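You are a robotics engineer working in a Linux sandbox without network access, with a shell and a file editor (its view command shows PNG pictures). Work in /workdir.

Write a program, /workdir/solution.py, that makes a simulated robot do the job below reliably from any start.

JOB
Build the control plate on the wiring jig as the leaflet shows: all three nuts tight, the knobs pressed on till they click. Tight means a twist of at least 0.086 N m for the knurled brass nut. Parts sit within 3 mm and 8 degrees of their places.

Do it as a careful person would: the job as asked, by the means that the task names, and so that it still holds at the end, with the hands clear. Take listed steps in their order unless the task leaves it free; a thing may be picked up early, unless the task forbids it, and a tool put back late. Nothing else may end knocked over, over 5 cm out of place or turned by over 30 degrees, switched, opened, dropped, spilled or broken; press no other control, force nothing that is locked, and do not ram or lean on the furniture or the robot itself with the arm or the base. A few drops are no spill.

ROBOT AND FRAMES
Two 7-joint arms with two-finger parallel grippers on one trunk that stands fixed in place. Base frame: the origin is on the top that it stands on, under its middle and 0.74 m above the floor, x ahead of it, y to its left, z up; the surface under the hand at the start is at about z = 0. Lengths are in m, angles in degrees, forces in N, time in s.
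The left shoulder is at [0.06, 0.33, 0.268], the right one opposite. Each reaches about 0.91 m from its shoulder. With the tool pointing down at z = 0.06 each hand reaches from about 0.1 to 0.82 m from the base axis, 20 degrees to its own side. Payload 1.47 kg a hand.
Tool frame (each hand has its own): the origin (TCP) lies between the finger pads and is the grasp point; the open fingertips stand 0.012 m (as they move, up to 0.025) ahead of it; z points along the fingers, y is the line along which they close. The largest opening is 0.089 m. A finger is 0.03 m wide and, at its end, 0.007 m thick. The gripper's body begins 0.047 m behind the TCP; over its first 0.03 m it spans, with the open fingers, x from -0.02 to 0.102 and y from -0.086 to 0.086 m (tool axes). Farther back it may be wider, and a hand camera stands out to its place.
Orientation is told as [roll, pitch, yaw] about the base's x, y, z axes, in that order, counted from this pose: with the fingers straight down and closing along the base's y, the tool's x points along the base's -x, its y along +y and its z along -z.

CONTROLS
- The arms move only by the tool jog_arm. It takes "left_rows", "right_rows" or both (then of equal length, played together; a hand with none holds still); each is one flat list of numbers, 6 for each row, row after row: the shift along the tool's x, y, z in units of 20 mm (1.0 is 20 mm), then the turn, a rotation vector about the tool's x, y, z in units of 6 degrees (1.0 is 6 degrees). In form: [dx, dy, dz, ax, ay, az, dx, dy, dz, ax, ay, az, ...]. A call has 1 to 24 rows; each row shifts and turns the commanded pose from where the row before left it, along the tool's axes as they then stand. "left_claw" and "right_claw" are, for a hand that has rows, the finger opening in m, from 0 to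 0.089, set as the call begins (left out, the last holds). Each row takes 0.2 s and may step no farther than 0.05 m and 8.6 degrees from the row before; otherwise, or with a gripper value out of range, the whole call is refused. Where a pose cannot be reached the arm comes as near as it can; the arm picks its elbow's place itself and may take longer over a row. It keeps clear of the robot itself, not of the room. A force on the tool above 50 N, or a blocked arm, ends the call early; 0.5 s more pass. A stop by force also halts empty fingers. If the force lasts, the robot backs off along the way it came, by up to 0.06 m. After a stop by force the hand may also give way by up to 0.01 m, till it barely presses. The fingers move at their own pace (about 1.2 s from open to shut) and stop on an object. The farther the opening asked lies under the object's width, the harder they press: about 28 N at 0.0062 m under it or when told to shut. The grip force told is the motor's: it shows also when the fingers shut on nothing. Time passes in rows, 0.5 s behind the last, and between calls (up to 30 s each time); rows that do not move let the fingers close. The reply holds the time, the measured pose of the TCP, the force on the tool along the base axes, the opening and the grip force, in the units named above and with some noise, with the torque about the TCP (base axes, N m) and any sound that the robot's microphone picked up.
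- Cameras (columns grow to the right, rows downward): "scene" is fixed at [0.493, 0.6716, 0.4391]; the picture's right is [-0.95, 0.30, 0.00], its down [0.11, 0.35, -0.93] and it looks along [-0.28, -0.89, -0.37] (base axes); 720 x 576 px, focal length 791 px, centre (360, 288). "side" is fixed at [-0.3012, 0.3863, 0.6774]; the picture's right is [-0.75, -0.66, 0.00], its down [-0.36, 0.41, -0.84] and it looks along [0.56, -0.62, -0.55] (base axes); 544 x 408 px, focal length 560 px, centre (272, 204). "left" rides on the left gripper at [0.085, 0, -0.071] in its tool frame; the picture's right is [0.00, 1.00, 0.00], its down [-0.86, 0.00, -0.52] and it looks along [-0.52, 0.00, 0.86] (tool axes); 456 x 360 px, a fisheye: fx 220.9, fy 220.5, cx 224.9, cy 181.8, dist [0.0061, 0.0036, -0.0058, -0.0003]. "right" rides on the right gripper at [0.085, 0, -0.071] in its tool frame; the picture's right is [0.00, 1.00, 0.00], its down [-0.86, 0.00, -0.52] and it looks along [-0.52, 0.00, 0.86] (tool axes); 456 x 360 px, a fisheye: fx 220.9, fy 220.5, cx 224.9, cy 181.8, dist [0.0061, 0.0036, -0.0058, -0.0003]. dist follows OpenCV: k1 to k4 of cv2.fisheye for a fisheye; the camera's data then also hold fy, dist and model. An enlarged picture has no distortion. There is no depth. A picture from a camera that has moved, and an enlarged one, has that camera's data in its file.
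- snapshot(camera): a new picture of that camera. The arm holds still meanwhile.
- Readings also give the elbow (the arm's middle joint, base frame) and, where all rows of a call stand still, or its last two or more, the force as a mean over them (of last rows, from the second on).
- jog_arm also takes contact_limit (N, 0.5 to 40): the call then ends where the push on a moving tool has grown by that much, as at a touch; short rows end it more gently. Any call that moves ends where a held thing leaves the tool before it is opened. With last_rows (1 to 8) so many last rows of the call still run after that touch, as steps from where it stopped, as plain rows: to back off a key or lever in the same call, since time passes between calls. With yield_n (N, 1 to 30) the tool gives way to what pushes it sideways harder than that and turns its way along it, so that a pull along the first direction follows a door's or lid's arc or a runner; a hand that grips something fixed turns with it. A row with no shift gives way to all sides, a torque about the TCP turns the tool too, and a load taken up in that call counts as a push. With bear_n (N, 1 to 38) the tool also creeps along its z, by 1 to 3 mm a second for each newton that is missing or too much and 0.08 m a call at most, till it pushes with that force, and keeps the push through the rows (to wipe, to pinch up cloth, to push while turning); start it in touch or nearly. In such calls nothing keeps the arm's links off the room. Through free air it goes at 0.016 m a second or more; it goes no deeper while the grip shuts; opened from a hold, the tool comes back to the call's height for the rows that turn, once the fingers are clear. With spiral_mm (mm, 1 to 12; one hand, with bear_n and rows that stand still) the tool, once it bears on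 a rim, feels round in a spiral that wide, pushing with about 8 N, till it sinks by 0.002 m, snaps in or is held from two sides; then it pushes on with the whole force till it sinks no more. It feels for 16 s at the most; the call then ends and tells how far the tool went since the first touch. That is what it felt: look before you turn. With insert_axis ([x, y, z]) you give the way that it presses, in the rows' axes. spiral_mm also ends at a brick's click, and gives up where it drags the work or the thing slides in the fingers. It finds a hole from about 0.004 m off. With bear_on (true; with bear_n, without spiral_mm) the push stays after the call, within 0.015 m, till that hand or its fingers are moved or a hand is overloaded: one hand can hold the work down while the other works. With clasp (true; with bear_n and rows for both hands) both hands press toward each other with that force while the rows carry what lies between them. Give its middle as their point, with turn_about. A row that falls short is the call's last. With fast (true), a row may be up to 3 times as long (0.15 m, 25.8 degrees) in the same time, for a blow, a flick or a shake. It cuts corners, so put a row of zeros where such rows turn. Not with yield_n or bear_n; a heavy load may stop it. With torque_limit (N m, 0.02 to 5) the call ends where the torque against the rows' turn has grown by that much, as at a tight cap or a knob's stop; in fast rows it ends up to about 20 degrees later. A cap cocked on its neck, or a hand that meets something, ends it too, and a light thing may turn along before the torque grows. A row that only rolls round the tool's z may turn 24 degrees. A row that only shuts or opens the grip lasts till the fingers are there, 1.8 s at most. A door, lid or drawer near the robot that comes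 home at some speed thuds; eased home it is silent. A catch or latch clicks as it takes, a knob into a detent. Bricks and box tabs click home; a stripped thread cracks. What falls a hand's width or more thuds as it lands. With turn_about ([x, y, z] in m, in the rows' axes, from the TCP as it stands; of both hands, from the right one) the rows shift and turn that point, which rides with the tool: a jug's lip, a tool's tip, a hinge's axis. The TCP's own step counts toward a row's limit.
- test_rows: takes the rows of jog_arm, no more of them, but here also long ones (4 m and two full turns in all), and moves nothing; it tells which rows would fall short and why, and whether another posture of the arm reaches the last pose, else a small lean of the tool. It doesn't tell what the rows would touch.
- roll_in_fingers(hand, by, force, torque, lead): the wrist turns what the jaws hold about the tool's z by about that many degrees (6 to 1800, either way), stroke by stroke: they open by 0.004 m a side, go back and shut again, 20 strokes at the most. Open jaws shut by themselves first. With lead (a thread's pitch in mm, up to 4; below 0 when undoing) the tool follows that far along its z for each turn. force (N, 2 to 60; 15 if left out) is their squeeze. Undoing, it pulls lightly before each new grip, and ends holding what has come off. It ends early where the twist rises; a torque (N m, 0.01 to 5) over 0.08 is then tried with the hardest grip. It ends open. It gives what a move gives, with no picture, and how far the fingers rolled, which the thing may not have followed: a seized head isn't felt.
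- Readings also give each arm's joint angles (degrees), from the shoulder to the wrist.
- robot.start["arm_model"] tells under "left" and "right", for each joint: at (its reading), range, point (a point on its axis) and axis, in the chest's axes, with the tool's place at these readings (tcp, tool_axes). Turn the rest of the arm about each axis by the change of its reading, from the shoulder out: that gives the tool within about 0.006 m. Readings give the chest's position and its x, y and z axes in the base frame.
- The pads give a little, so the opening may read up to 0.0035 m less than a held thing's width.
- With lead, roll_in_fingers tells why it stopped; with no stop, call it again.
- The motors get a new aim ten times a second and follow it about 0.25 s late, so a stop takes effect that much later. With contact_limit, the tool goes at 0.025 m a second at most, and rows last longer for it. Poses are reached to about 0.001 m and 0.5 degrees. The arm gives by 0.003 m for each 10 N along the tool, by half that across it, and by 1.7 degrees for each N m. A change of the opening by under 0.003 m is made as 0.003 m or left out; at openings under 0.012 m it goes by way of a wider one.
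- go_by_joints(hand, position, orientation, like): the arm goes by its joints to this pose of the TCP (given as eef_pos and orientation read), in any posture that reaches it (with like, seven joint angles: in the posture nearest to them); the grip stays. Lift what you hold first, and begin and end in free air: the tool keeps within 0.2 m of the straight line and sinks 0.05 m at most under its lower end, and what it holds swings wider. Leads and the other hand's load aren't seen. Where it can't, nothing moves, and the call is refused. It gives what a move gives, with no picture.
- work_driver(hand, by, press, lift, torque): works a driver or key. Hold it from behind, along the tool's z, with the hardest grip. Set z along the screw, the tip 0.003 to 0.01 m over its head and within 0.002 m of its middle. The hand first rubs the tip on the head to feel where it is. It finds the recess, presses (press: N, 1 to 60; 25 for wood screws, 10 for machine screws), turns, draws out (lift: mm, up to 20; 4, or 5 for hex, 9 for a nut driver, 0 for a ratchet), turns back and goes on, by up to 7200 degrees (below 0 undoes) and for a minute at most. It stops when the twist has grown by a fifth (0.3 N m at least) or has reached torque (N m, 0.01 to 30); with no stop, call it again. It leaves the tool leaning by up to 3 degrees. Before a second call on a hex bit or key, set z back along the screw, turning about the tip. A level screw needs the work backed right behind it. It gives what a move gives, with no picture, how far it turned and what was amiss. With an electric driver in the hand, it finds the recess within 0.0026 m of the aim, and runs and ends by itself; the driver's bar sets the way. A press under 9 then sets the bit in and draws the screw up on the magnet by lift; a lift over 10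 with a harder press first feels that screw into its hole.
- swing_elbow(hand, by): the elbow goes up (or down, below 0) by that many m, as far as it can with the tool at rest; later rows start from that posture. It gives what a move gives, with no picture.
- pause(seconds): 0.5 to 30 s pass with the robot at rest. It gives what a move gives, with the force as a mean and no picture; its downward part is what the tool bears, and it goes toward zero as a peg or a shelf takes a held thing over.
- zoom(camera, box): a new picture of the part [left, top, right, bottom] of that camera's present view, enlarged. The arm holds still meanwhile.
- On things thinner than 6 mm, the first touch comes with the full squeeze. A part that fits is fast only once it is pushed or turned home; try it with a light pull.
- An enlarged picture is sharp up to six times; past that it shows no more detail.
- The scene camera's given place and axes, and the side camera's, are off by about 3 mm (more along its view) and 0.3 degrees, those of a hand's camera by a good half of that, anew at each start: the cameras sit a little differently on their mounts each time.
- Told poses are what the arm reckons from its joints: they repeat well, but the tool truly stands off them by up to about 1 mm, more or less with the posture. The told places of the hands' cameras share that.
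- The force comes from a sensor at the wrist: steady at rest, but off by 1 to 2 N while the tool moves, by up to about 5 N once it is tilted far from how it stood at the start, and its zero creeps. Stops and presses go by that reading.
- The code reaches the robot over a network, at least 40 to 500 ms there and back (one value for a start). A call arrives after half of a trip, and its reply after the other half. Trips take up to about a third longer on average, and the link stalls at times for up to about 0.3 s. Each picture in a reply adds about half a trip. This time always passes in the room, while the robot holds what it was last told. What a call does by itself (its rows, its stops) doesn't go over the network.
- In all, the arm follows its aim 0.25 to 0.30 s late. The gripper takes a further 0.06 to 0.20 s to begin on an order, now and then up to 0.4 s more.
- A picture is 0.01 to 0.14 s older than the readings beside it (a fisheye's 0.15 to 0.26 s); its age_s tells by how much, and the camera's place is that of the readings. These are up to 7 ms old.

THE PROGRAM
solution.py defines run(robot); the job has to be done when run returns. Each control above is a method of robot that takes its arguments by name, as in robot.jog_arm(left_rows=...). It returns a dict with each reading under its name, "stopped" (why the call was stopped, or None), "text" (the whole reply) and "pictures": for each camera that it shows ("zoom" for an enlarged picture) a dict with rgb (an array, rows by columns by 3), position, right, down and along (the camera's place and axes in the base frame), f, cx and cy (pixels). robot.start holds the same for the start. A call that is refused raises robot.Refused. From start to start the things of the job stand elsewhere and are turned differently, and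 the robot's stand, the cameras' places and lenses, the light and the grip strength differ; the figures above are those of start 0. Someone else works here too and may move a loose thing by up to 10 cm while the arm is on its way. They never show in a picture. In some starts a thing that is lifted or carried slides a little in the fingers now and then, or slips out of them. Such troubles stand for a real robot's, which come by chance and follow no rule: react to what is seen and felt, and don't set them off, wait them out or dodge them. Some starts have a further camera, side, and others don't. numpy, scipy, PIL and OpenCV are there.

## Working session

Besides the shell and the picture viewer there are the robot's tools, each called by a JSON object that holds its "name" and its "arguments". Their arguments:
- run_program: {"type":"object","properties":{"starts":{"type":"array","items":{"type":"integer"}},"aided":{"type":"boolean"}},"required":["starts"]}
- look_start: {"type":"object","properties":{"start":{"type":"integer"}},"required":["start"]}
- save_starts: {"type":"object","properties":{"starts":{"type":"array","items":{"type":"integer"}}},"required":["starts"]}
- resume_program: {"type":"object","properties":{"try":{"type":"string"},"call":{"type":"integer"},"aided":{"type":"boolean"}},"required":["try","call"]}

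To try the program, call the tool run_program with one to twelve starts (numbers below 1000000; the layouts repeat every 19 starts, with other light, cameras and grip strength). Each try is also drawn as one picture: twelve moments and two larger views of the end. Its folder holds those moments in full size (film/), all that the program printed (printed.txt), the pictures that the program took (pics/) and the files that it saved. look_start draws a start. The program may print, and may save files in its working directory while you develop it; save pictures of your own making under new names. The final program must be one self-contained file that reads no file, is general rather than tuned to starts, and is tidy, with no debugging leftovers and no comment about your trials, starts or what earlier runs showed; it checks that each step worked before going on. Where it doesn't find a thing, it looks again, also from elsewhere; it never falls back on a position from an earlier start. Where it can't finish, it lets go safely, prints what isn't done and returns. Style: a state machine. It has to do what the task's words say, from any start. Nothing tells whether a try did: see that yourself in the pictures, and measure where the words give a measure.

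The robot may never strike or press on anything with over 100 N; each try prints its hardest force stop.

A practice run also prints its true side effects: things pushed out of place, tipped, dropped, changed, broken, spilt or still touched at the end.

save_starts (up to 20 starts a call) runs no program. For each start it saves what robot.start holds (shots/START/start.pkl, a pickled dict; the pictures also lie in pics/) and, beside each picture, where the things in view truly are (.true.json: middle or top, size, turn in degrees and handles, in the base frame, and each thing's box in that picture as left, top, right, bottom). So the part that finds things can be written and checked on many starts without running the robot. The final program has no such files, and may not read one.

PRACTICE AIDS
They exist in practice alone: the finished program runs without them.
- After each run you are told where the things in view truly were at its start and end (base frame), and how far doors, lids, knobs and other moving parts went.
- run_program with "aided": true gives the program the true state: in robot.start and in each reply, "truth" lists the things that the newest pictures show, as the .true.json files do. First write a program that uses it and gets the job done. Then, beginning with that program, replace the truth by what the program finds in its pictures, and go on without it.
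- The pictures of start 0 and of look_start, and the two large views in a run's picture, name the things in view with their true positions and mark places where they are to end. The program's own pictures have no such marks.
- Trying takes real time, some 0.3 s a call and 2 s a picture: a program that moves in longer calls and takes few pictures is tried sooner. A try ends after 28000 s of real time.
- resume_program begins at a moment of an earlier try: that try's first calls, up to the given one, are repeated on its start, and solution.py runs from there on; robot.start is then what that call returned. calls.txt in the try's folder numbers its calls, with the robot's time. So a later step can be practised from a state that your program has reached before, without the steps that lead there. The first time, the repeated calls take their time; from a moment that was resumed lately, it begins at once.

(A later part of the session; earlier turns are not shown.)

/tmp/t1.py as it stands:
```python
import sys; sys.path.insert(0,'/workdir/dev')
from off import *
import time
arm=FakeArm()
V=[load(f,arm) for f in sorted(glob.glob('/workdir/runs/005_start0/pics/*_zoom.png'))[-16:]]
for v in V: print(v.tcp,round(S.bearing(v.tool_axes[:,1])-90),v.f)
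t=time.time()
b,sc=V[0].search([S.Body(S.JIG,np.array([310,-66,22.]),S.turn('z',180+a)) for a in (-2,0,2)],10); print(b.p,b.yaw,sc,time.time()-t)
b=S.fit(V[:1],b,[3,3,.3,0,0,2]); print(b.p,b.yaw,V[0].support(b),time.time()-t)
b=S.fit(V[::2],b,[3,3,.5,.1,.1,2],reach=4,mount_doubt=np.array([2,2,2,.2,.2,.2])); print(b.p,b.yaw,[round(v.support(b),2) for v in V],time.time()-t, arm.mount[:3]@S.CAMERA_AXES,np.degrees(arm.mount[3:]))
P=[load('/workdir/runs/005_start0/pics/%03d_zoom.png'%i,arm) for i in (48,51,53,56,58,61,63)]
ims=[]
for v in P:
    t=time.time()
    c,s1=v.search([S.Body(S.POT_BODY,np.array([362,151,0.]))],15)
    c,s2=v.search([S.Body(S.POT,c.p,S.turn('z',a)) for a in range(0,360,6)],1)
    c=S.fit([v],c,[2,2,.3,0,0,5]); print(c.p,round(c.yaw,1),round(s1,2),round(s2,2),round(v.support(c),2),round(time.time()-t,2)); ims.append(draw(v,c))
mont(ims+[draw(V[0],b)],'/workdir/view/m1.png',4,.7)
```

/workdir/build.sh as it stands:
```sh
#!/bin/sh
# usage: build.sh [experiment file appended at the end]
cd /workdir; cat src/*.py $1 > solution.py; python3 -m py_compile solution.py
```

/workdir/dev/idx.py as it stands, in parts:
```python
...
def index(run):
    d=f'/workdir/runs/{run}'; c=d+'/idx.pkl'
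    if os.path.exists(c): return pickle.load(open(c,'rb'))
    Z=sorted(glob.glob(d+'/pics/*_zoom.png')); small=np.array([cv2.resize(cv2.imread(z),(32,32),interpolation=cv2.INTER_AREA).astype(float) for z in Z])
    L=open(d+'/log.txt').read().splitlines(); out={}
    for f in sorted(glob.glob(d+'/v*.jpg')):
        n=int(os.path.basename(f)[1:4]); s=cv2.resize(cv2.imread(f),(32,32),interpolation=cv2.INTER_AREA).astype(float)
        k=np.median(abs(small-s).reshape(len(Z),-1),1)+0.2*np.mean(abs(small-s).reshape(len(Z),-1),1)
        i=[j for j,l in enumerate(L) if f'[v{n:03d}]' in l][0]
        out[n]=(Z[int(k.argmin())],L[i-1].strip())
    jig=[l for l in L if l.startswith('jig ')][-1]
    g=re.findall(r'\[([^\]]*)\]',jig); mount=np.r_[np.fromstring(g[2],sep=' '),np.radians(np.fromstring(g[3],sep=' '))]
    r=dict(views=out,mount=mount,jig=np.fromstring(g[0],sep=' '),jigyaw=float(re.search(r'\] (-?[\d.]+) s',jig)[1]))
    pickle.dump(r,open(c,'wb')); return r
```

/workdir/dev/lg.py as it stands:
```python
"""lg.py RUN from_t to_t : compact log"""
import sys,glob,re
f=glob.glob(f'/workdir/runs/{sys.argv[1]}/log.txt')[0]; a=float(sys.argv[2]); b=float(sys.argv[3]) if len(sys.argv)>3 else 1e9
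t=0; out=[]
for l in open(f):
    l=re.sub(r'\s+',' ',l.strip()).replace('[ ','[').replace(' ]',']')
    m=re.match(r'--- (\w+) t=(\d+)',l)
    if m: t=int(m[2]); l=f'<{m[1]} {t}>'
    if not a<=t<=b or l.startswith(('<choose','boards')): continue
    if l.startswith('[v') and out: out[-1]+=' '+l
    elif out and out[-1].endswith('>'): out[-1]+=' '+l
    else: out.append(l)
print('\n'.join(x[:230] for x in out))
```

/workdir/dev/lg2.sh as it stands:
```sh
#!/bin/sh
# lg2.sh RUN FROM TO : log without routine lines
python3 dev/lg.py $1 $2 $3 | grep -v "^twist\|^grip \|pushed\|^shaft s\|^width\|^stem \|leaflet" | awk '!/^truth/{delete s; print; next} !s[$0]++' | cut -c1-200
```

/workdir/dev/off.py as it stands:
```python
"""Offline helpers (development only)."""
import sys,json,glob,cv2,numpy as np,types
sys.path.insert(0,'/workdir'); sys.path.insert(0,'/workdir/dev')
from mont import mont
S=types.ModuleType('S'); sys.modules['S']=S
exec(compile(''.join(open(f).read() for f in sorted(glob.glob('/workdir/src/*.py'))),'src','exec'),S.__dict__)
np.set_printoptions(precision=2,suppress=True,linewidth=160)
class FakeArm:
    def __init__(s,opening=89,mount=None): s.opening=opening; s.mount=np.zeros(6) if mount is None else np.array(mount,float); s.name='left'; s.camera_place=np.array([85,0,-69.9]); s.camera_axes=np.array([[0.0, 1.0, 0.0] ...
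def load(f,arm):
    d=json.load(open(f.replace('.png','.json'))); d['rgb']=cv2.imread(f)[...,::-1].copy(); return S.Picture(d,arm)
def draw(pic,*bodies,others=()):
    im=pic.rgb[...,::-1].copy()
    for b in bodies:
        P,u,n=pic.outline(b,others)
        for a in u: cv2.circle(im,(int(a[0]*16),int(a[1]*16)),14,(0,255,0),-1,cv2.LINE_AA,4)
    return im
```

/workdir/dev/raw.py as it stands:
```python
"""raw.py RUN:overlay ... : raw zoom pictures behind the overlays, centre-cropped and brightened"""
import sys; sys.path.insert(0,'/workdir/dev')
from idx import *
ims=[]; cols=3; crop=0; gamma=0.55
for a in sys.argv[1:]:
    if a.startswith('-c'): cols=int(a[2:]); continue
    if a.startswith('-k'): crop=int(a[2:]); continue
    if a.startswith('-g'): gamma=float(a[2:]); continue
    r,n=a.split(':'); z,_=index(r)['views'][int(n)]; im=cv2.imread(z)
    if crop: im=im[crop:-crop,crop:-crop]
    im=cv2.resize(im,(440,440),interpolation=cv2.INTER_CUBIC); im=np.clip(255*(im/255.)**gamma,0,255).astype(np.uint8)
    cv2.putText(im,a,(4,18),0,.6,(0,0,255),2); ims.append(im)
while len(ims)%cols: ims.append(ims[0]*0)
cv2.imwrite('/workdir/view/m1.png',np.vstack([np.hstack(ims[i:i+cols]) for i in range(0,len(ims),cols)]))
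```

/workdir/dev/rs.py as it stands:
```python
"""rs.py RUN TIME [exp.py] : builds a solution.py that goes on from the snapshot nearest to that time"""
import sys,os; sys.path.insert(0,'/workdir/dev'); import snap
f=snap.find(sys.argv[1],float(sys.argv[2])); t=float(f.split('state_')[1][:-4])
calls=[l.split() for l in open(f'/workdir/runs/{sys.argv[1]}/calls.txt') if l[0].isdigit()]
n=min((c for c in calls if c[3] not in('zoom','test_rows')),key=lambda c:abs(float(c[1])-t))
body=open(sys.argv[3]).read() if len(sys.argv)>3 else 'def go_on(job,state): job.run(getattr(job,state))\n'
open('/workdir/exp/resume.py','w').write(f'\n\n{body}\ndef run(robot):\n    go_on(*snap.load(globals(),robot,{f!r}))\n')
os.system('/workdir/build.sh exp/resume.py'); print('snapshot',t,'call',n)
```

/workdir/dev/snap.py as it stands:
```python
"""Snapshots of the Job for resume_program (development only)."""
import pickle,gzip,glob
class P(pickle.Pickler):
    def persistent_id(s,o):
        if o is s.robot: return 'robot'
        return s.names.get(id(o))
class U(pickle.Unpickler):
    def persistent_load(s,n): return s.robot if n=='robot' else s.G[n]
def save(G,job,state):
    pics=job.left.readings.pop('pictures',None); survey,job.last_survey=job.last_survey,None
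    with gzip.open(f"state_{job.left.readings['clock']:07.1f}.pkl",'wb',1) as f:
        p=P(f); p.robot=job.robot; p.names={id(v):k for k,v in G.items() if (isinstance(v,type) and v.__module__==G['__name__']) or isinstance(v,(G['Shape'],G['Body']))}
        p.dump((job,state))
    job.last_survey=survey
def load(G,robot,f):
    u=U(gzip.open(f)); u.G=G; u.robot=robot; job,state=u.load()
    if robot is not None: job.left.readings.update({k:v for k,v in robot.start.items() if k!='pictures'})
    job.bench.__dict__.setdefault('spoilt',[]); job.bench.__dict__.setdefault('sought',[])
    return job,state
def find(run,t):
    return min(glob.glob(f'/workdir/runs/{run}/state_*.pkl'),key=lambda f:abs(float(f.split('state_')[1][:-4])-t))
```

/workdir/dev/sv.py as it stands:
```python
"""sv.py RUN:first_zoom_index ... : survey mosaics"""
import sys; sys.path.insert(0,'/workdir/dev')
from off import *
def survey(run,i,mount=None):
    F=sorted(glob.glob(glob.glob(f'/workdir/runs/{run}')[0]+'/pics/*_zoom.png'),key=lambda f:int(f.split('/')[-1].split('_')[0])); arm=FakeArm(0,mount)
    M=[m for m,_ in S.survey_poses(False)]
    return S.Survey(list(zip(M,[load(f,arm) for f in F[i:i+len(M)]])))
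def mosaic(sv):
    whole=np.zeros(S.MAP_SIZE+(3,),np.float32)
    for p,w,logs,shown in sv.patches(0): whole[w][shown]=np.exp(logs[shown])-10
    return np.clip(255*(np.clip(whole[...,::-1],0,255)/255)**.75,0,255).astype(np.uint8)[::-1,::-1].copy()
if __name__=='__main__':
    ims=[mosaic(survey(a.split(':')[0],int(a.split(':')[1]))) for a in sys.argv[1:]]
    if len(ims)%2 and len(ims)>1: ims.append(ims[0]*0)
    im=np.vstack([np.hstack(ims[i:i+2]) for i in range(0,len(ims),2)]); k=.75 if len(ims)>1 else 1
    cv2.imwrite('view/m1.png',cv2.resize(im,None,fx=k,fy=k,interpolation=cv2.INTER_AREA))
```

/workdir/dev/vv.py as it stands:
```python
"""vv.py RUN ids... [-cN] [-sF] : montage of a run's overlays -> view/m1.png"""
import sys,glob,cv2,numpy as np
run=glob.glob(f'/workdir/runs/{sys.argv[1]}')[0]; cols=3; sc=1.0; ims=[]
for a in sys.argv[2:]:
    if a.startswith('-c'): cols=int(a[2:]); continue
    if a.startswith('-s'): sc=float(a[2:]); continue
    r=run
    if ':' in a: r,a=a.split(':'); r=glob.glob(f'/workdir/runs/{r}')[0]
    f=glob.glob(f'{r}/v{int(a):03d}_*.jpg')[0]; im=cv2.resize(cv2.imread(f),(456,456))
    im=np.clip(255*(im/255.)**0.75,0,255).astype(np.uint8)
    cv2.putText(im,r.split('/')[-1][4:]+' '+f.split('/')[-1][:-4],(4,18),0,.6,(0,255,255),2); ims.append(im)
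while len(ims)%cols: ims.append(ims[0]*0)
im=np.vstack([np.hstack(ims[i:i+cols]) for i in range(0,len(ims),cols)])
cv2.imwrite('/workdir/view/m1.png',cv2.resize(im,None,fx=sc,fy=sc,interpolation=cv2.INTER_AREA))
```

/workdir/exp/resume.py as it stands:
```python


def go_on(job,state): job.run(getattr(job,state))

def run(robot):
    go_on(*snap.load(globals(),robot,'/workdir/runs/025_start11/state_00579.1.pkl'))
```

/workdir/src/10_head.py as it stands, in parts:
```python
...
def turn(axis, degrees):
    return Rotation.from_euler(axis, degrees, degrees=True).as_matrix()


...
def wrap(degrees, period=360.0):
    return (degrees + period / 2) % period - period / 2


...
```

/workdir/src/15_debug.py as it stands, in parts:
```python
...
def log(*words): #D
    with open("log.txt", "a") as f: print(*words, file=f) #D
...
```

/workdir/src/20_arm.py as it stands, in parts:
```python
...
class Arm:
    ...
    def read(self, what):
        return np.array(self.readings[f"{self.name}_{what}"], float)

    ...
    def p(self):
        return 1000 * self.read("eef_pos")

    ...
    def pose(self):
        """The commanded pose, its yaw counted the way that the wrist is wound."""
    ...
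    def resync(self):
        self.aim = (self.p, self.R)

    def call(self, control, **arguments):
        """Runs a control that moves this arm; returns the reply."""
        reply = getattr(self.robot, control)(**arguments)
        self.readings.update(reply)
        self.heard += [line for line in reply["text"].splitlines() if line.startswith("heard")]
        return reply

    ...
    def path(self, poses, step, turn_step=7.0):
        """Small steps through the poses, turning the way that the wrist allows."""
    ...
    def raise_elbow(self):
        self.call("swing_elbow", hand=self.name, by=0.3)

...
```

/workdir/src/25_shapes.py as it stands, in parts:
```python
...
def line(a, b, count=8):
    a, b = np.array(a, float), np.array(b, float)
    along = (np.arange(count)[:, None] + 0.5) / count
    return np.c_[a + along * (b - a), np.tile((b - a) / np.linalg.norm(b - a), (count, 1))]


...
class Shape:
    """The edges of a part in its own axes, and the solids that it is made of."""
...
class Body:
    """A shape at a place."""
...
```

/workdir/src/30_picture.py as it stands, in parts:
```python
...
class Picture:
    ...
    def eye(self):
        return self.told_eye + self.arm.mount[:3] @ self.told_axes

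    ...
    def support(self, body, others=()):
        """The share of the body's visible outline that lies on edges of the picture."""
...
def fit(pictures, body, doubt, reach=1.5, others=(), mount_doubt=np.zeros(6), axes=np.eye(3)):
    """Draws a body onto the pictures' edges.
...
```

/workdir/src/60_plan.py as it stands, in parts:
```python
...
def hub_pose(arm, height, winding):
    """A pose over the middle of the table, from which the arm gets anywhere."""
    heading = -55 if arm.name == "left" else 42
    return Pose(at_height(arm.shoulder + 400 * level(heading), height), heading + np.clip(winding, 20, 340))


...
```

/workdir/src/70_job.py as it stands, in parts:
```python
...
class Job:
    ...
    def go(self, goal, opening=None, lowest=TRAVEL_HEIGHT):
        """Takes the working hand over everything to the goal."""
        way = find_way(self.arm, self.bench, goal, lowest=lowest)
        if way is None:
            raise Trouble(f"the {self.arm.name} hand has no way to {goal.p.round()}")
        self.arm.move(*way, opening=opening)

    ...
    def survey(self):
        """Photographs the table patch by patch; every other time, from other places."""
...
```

View /workdir/runs/030_start4/film.png

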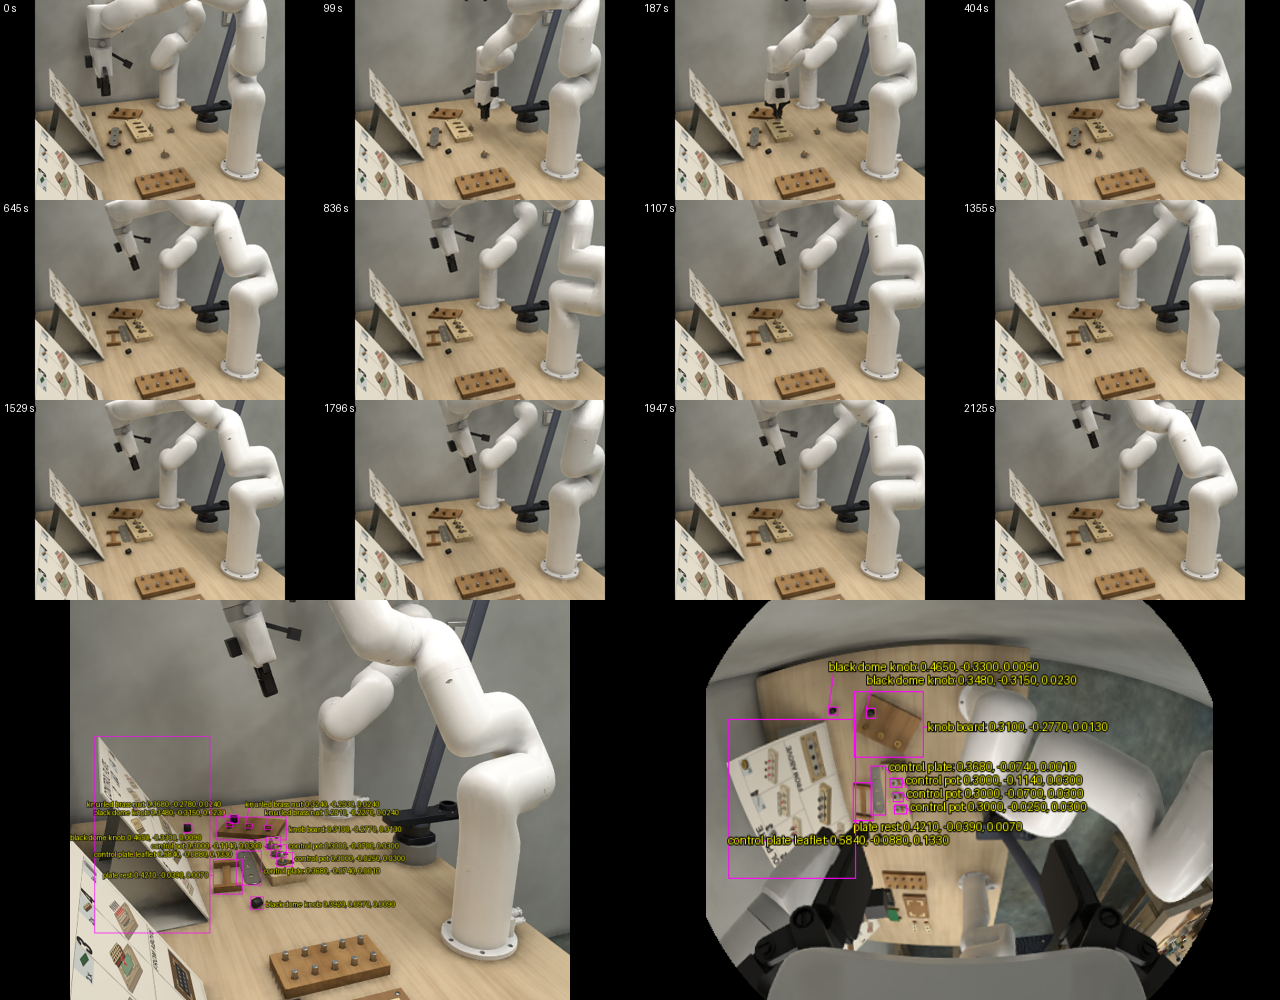

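```bash
cd /workdir; cat > exp/p1.py <<'E'
def go_on(job,state):
    arm=job.arm
    def J(t): print(t, arm.read('joint angles').round(), arm.p.round(), round(arm.pose.yaw), arm.read('elbow'))
    J('start'); print({k:[j['range'] for j in v['joints']] if 'joints' in v else list(v) for k,v in job.robot.start.get('arm_model',{}).items()})
    job.go(hub_pose(arm,250,150)); J('hub')
    arm.raise_elbow(); J('raised')
    arm.raise_elbow(); J('raised')
    h=hub_pose(arm,250,180)
    for like in ([-55,0,0,70,0,70,0],[-55,-10,0,60,0,70,0]):
        try:
            r=arm.call('go_by_joints',hand='left',position=(h.p/1000).tolist(),orientation=[0,0,float(wrap(h.yaw))],like=like); print(r['text'][:300]); arm.resync(); J('joints')
        except Exception as e: print('refused',e)
E
python3 dev/rs.py 030_start6 266 exp/p1.py; python3 - <<'E'
import pickle
d=pickle.load(open('/workdir/shots/0/start.pkl','rb'))
print(d['arm_model']['left'])
E
```

```text
snapshot 265.7 call ['186', '265.7', 's', 'jog_arm']
{'at': [33.94, 12.41, 9.14, 92.9, -2.05, 74.85, -136.58], 'range': [[-175.0, 175.0], [-116.0, 118.0], [-175.0, 175.0], [-3.0, 181.0], [-175.0, 175.0], [-95.0, 178.0], [-175.0, 175.0]], 'point': [[0.06, 0.33, 0.0], [0.06, 0.33, 0.0], [0.1122, 0.2949, 0.2862], [0.1496, 0.2597, 0.2751], [0.4064, 0.0206, 0.2603], [0.4064, 0.0206, 0.2603], [0.4616, -0.0316, 0.1633]], 'axis': [[0.0, 0.0, -1.0], [0.5583, 0.8296, 0.0], [-0.1782, 0.12, -0.9767], [0.6799, 0.7325, -0.0341], [-0.7014, 0.6632, 0.2613], [0.6871, 0.7266, 0.0003], [-0.0003, -0.0002, 1.0]], 'slides': [False, False, False, False, False, False, False], 'tcp': [0.4617, -0.0316, 0.0135], 'tool_axes': [[-1.0, -0.0003, -0.0003], [-0.0003, 1.0, 0.0002], [0.0003, 0.0002, -1.0]]}
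```

{"name": "resume_program", "arguments": {"try": "030_start6", "call": 186}}

```text
start 6: the program ran to its end; ended at 277 s after 6 calls; force stops 0; side effects: none; picture: runs/031_start6/film.png
truly, at the start (base frame, m): control pot middle [0.285, 0.074, 0.017], turned 142.0 degrees; control pot middle [0.364, -0.004, 0.017], turned 34.0 degrees; control pot middle [0.305, 0.18, 0.017], turned -45.0 degrees; control plate middle [0.441, -0.017, 0.015], turned -94.0 degrees; knurled brass nut middle [0.302, -0.305, 0.024], turned 115.0 degrees; black dome knob middle [0.476, -0.144, 0.009], turned -98.0 degrees; knurled brass nut middle [0.347, -0.284, 0.024], turned 115.0 degrees; black dome knob middle [0.199, -0.231, 0.009], turned 141.0 degrees; knurled brass nut middle [0.392, -0.263, 0.024], turned 115.0 degrees; black dome knob middle [0.372, -0.083, 0.009], turned -41.0 degrees; knob board middle [0.359, -0.309, 0.013], turned -65.0 degrees; control plate leaflet middle [0.606, -0.095, 0.133], turned -89.0 degrees; plate rest middle [0.441, -0.017, 0.007], turned -94.0 degrees; pole piece middle [0.394, 0.296, 0.021], turned -90.0 degrees; pole piece middle [0.362, 0.296, 0.021], turned -90.0 degrees; pole piece middle [0.33, 0.296, 0.021], turned -90.0 degrees
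truly, at the end (base frame, m): control pot middle [0.185, -0.07, 0.017], turned 88.0 degrees; control pot middle [0.364, -0.004, 0.017], turned 34.0 degrees; control pot middle [0.305, 0.18, 0.017], turned -45.0 degrees; control plate middle [0.441, -0.017, 0.015], turned -94.0 degrees; knurled brass nut middle [0.302, -0.305, 0.024], turned 115.0 degrees; black dome knob middle [0.476, -0.144, 0.009], turned -98.0 degrees; knurled brass nut middle [0.347, -0.284, 0.024], turned 115.0 degrees; black dome knob middle [0.199, -0.231, 0.009], turned 141.0 degrees; knurled brass nut middle [0.392, -0.263, 0.024], turned 115.0 degrees; black dome knob middle [0.372, -0.083, 0.009], turned -41.0 degrees; plate rest middle [0.441, -0.017, 0.007], turned -94.0 degrees; control plate leaflet middle [0.606, -0.095, 0.133], turned -89.0 degrees; pole piece middle [0.298, 0.296, 0.021], turned -90.0 degrees; pole piece middle [0.266, 0.296, 0.021], turned -90.0 degrees; pole piece middle [0.33, 0.296, 0.021], turned -90.0 degrees; pole piece middle [0.362, 0.296, 0.021], turned -90.0 degrees
start [ -60.  -54.  109.  110. -121.  -63.  114.] [180. -70.  60.] 90 [-0.   0.1  0.4]
{'left': ['at', 'range', 'point', 'axis', 'slides', 'tcp', 'tool_axes'], 'right': ['at', 'range', 'point', 'axis', 'slides', 'tcp', 'tool_axes']}
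hub [ -70.  -42.   92.   98. -138.  -83.  111.] [289.   3. 251.] 95 [0.  0.1 0.5]
raised [ -88.  -20.  131.   95. -164.  -72.  135.] [289.   3. 251.] 95 [0.1 0.2 0.5]
raised [-102.  -17.  151.   94. -171.  -71.  142.] [289.   2. 250.] 95 [0.1 0.2 0.5]
clock: 276.9
left_eef_pos: [0.2891, 0.002, 0.2493]
left_orientation: [-0.1, 0.2, 125.2]
left_force: [-0.5, 0.3, 0.1]
left_ft_torque: [-0.04, -0.07, 0.0]
left_width: 0.0175
left_finger_force: 0.2
left_joint angles: [-0.4, -22.9, 49.1, 127.7, 18.3, 68.6, -15.3]
left_elbow: [-0.022, 0.2898, 0.5511]
rig
joints [ -0. -23.  49. 128.  18.  69. -15.] [289.   2. 249.] 125 [-0.   0.3  0.6]
refused it found no way there; nothing moved
```

```bash
cd /workdir; for s in 13 14 2; do echo == $s; dev/lg2.sh 030_start$s 60 9999 | grep -v "^knob \|^nut up\|^seated? pot\|^plate up\|^pot up\|^lowered\|^grasp\|<survey\|<recover" | awk '/TROUBLE.*no way/{n++} n<1' | grep -A4 "DROP\|TROUBLE" | cut -c1-150 | grep -v "test drop" | head -32; done
```

```text
== 13
<fit_pot 124> DROP ('pot', 0) at [185.9 -21.9 94.] row 14/23
pot lying [265.1 -21. 12.1] yaw -136 floor 0.0 s0.50
truth control pot [0.262, -0.067, 0.017] 170.0 tilt 0
truth control pot [0.263, -0.033, 0.011] 9.0 tilt 90
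truth control pot [0.086, 0.077, 0.017] 72.0 tilt 0
--
TROUBLE in approach: the pot is not at [265. -21. 12.]
pot lying [264.7 -22.2 12.1] yaw -135 floor 0.0 s0.29
truth control pot [0.319, 0.096, 0.017] -40.0 tilt 0
truth control pot [0.263, -0.033, 0.011] 9.0 tilt 90
truth control pot [0.086, 0.077, 0.017] 72.0 tilt 0
--
<fit_pot 429> DROP ('pot', -1) at [140.1 57.4 94.] row 3/37
pot lying [89.4 86.2 12.1] yaw -139 floor 0.0 s0.55
truth control pot [0.319, 0.096, 0.017] -40.0 tilt 0
truth control pot [0.199, -0.07, 0.03] -92.0 tilt 0
truth control pot [0.079, 0.082, 0.011] -49.0 tilt 90
== 14
<fit_pot 95> DROP ('pot', 0) at [242.6 -132.4 94.] row 8/38
truth control pot [0.392, 0.105, 0.017] -90.0 tilt 0
truth control pot [0.224, -0.163, 0.017] 28.0 tilt 0
truth control pot [0.241, 0.186, 0.017] 141.0 tilt 0
<approach 152> grasp left pot [221.2 -158.7 38.9] yaw 120 tilt 0 open 19.0 cost 0.3
--
TROUBLE in approach: the pot is not at [221. -159. 7.]
truth control pot [0.392, 0.105, 0.017] -90.0 tilt 0
truth control pot [0.14, -0.173, 0.017] 21.0 tilt 0
truth control pot [0.241, 0.186, 0.017] 141.0 tilt 0
<approach 214> grasp left pot [396.7 104.6 38.9] yaw 45 tilt 0 open 19.0 cost 0.4
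--
<fit_pot 274> DROP ('pot', -1) at [265.6 93.4 94.] row 15/36
truth control pot [0.299, -0.071, 0.03] -90.0 tilt 0
truth control pot [0.14, -0.173, 0.017] 21.0 tilt 0
truth control pot [0.237, 0.139, 0.017] 94.0 tilt 0
<approach 330> grasp left pot [230.8 137.8 38.9] yaw 180 tilt 0 open 19.0 cost 0.4
--
<fit_pot 467> DROP ('pot', 1) at [271.7 -105.7 94.] row 15/22
pot lying [242.8 -4.2 12.1] yaw 75 floor 0.0 s0.55
truth control pot [0.299, -0.071, 0.03] -90.0 tilt 0
truth control pot [0.251, 0.004, 0.012] 168.0 tilt 90
truth control pot [0.299, -0.024, 0.03] -89.0 tilt 0
== 2
<fit_pot 88> DROP ('pot', 0) at [317.4 -15.9 94.] row 12/19
pot lying [364.8 -21.5 13.] yaw 170 floor 0.0 s0.53
truth control pot [0.189, 0.064, 0.017] 96.0 tilt 0
truth control pot [0.28, 0.113, 0.017] -38.0 tilt 0
truth control pot [0.367, -0.019, 0.009] 138.0 tilt 133
```

```bash
cd /workdir; python3 - <<'E'
import pickle,numpy as np
from scipy.spatial.transform import Rotation as Ro
from scipy.optimize import least_squares
d=pickle.load(open('/workdir/shots/0/start.pkl','rb'))
def fk(m,q):
    R=np.eye(3); t=np.zeros(3)
    for a,p,x,v in zip(m['at'],m['point'],m['axis'],q):
        r=Ro.from_rotvec(np.radians(v-a)*np.array(x)/np.linalg.norm(x)).as_matrix(); p=np.array(p)
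        t=t+R@(p-r@p); R=R@r
    return 1000*(R@np.array(m['tcp'])+t)+[0,0,268], R@np.array(m['tool_axes']).T
for name,head,sy in (('left',-55,330),('right',42,-330)):
    m=d['arm_model'][name]
    for z in (250,380):
      for w in (90,180):
        p=np.array([60+400*np.cos(np.radians(head)),sy+400*np.sin(np.radians(head)),z]); R=Ro.from_euler('z',head+w,degrees=True).as_matrix()@np.diag([-1,1,-1])
        best=None
        for j1 in (-50,50):
          for j7 in (-90,0,90):
            f=lambda x:(lambda P,Q:np.r_[P-p,300*Ro.from_matrix(R.T@Q).as_rotvec()])(*fk(m,[x[0],x[1],0,x[2],0,x[3],x[4]]))
            s=least_squares(f,[j1,0,100,80,j7])
            if best is None or s.cost<best.cost-1e-6: best=s
        print(name,z,w,best.x.round(),round(best.cost,3))
E
```

```text
left 250 90 [ 55. -14. 128.  66. -90.] 0.0
left 250 180 [ 55. -14. 128.  66.  -0.] 0.0
left 380 90 [ 55. -14. 107.  87. -90.] 0.0
left 380 180 [ 55. -14. 107.  87.  -0.] 0.0
right 250 90 [ 42. -14. 128.  66.  90.] 0.0
right 250 180 [ 42. -14. 128.  66.   0.] 0.0
right 380 90 [ 42. -14. 107.  87.  90.] 0.0
right 380 180 [ 42. -14. 107.  87.   0.] 0.0
```

```bash
cd /workdir; grep -A1 "^look pot lying" runs/030_start{13,14,2,3,7,6,18}/log.txt | grep -v "^--" | paste - - | sed 's/runs\///g; s/\/log.txt//g' | cut -c1-170 | head -30; cat dev/idx.py; cat dev/t1.py
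```

```text
030_start13:look pot lying [266.1 -21.5  12.1] moved [ 1.  -0.5 -0. ] yaw -138 floor 0.0 s0.55	030_start13-      [v007]
030_start13:look pot lying [265.9 -21.6  12.1] moved [ 1.2  0.6 -0. ] yaw -141 floor 0.0 s0.80	030_start13-      [v011]
030_start14:look pot lying [ 223.  -149.9   13. ] moved [1.9 8.8 6. ] yaw -105 floor 0.0 s0.01	030_start14-      [v005]
030_start14:look pot lying [244.3  -3.8  12.1] moved [ 1.4  0.4 -0. ] yaw 75 floor 0.0 s0.74	030_start14-      [v026]
030_start14:look pot lying [244.1  -4.1  12.1] moved [-3.5  1.5 -0. ] yaw 75 floor 0.0 s0.75	030_start14-      [v027]
030_start14:look pot lying [244.5  -3.8  12.1] moved [-3.2  1.7 -0. ] yaw 75 floor 0.0 s0.74	030_start14-      [v028]
030_start3:look pot lying [217.8 219.5  12.1] moved [ 0.1  4.  -0. ] yaw 71 floor 0.0 s0.58	030_start3-      [v016]
030_start7:look pot lying [203.9  73.3  12.1] moved [-0.7 -0.4 -0. ] yaw 12 floor 0.0 s0.79	030_start7-      [v012]
030_start7:look pot lying [ 182.5 -182.5   13. ] moved [2.  9.4 6. ] yaw -105 floor 0.0 s0.01	030_start7-      [v018]
030_start6:look pot lying [122.3   1.6  12.1] moved [-0.2  0.  -0. ] yaw 59 floor 0.0 s0.72	030_start6-      [v006]
030_start18:look pot lying [459.3   3.4  12.1] moved [-0.8  0.1 -0. ] yaw -92 floor 0.0 s0.75	030_start18-      [v005]
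"""Maps overlays to the zoom pictures they were drawn on, and to their log lines."""
import glob,cv2,numpy as np,re,os,pickle
def index(run):
    d=f'/workdir/runs/{run}'; c=d+'/idx.pkl'
    if os.path.exists(c): return pickle.load(open(c,'rb'))
    Z=sorted(glob.glob(d+'/pics/*_zoom.png')); small=np.array([cv2.resize(cv2.imread(z),(32,32),interpolation=cv2.INTER_AREA).astype(float) for z in Z])
    L=open(d+'/log.txt').read().splitlines(); out={}
    for f in sorted(glob.glob(d+'/v*.jpg')):
        n=int(os.path.basename(f)[1:4]); s=cv2.resize(cv2.imread(f),(32,32),interpolation=cv2.INTER_AREA).astype(float)
        k=np.median(abs(small-s).reshape(len(Z),-1),1)+0.2*np.mean(abs(small-s).reshape(len(Z),-1),1)
        i=[j for j,l in enumerate(L) if f'[v{n:03d}]' in l][0]
        out[n]=(Z[int(k.argmin())],L[i-1].strip())
    jig=[l for l in L if l.startswith('jig ')][-1]
    g=re.findall(r'\[([^\]]*)\]',jig); mount=np.r_[np.fromstring(g[2],sep=' '),np.radians(np.fromstring(g[3],sep=' '))]
    r=dict(views=out,mount=mount,jig=np.fromstring(g[0],sep=' '),jigyaw=float(re.search(r'\] (-?[\d.]+) s',jig)[1]))
    pickle.dump(r,open(c,'wb')); return r
import sys,time; sys.path.insert(0,'/workdir/dev')
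from sv import *
import snap
for run,t,i,k in (('025_start17',160,22,'pot'),('029_start11',1002,9,'nut')):
    job,_=snap.load(vars(S),None,snap.find(run,t)); b=job.bench
    sv=survey(run,i,job.left.mount); t0=time.time(); b.take_in(sv)
    for t in b.loose: print(t.kind,t.posture,t.middle,round(t.body.yaw),round(t.score,2))
    print(time.time()-t0)
```

```bash
cd /workdir; python3 dev/vv.py 030_start13 7 11 030_start14:26 030_start3:16 030_start16:65 030_start16:66 -c3 -s0.9
```

```text
(no output)
```

View /workdir/view/m1.png

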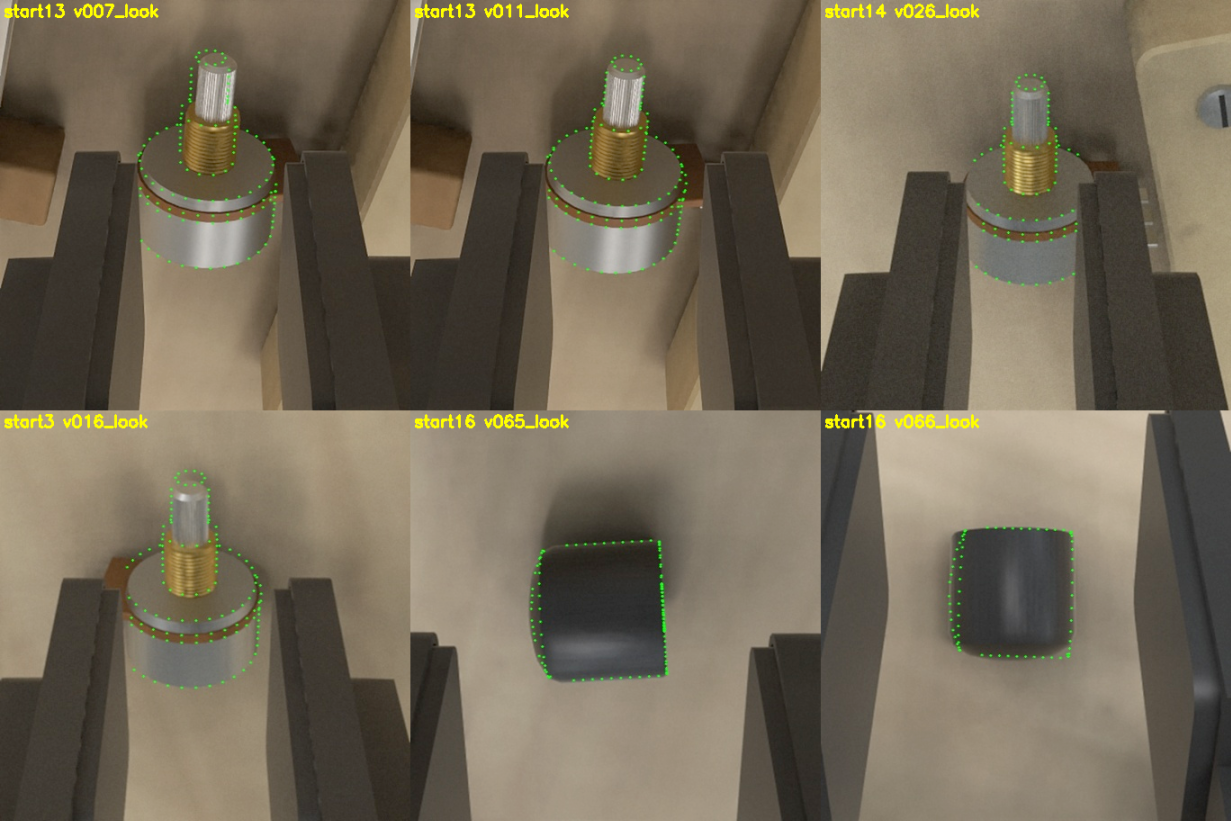

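```bash
cd /workdir; python3 dev/raw.py -c2 -g0.8 030_start10:18 030_start10:23; cp view/m1.png view/m2.png; cat > dev/t3.py <<'E'
import sys,time; sys.path.insert(0,'/workdir/dev')
from sv import *
import snap,re
def surveys(run):
    """index of the first zoom and the end time of each survey"""
    calls=[l.split() for l in open(f'/workdir/runs/{run}/calls.txt') if l[0].isdigit()]
    zt=[float(c[1]) for c in calls if c[3]=='zoom']; out=[]
    L=open(f'/workdir/runs/{run}/log.txt').read()
    for a,b in re.findall(r'--- survey t=(\d+).*\n(?:[^-].*\n)*--- (?:take_stock|calibrate) t=(\d+)',L):
        out.append((int(np.searchsorted(zt,int(a)+1.0)),int(a),int(b)))
    return out
if __name__=='__main__':
    print(surveys(sys.argv[1]))
E
python3 dev/t3.py 030_start16; python3 dev/t3.py 030_start4; python3 dev/t3.py 030_start3
```

```text
[(0, 7, 39), (30, 227, 264), (52, 368, 405), (71, 581, 622), (95, 1098, 1136), (117, 1340, 1377), (137, 1494, 1531), (156, 1577, 1615), (174, 1728, 1780), (194, 1816, 1853), (207, 1863, 1898), (219, 1921, 1973), (232, 1983, 2019), (244, 2042, 2096), (257, 2106, 2140), (269, 2163, 2216), (282, 2226, 2260), (294, 2283, 2336), (307, 2346, 2380), (319, 2403, 2455), (332, 2465, 2499), (344, 2522, 2574), (357, 2584, 2619), (369, 2642, 2694), (382, 2704, 2739), (394, 2761, 2813), (407, 2824, 2858), (419, 2883, 2935)]
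[(0, 7, 42), (22, 115, 156), (41, 235, 274), (60, 362, 400), (80, 490, 532), (100, 620, 660), (116, 684, 724), (132, 748, 789), (148, 814, 857), (174, 926, 971), (190, 996, 1037), (206, 1061, 1103), (232, 1174, 1216), (248, 1240, 1281), (264, 1305, 1350), (290, 1419, 1460), (306, 1485, 1525), (322, 1548, 1589), (348, 1657, 1701), (374, 1772, 1812), (390, 1836, 1878), (406, 1903, 1944), (432, 2011, 2052), (448, 2076, 2118)]
[(0, 8, 43), (22, 112, 153), (51, 452, 491), (72, 592, 633), (105, 964, 1005)]
```

View /workdir/view/m2.png

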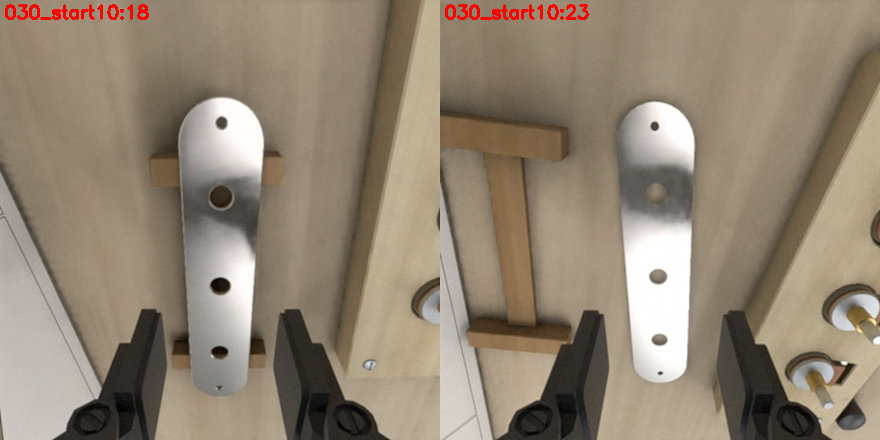

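```bash
cd /workdir; cat > dev/t4.py <<'E'
import sys; sys.path.insert(0,'/workdir/dev')
from t3 import *
from idx import index
def rest(fy,fw,fx,sw,sz):
    E=[]
    for s in (-1,1):
        E+=[S.line([-fx,s*(fy+fw),0],[fx,s*(fy+fw),0],10)]
        for t in (-1,1):
            E+=[S.line([t*(sw+2),s*(fy-fw),0],[t*fx,s*(fy-fw),0],4),S.line([t*fx,s*(fy-fw),0],[t*fx,s*(fy+fw),0],3)]
        E+=[S.line([s*sw,-fy+fw+4,sz],[s*sw,fy-fw-4,sz],14)]
    return S.Shape(E,boxes=[([-fx,y-fw,-14.1],[fx,y+fw,0]) for y in (-fy,fy)]+[([-sw,-fy,-14.1],[sw,fy,sz])])
r=index('030_start10'); arm=FakeArm(44,r['mount']); pic=load(r['views'][23][0],arm)
sv=survey('030_start10',surveys('030_start10')[3][0],r['mount']); pics=[pic]+[p for _,p in sv.tiles]
P=[55,7,28,7,-8]; b=S.Body(rest(*P),np.array([475,-54,14.1]),S.turn('z',5))
def sc(P):
    c=S.fit(pics,S.replace(b,shape=rest(*P)),[2,2,0,0,0,2],reach=2); return sum(p.support(c) for p in pics),c
for it in range(2):
  for k,vals in enumerate((np.arange(52,58,.5),np.arange(4,9,.5),np.arange(25,31,.5),np.arange(4,11,.5),np.arange(-12,0.1,1))):
    res=[sc(P[:k]+[v]+P[k+1:]) for v in vals]; i=int(np.argmax([x[0] for x in res])); P[k]=float(vals[i]); b=res[i][1]
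  print(P,res[i][0],b.p,b.yaw,[round(p.support(b),2) for p in pics])
k=int(np.argmax([p.support(b) for p in pics[1:]]))+1
cv2.imwrite('view/m1.png',np.hstack([draw(pic,b),cv2.resize(draw(pics[k],b),(456,456))]))
E
python3 dev/t4.py
```

```text
[55.0, 6.0, 28.0, 9.0, -12.0] 2.3283419505485567 [474.71 -55.67  14.1 ] 5.115806824227218 [0.69, 0.0, 0.0, 0.0, 0.86, 0.0, 0.0, 0.0, 0.0, 0.78, 0.0, 0.0, 0.0]
[55.0, 6.0, 28.0, 9.0, -12.0] 2.3279566499836206 [474.71 -55.67  14.1 ] 5.121055977820845 [0.69, 0.0, 0.0, 0.0, 0.86, 0.0, 0.0, 0.0, 0.0, 0.78, 0.0, 0.0, 0.0]
```

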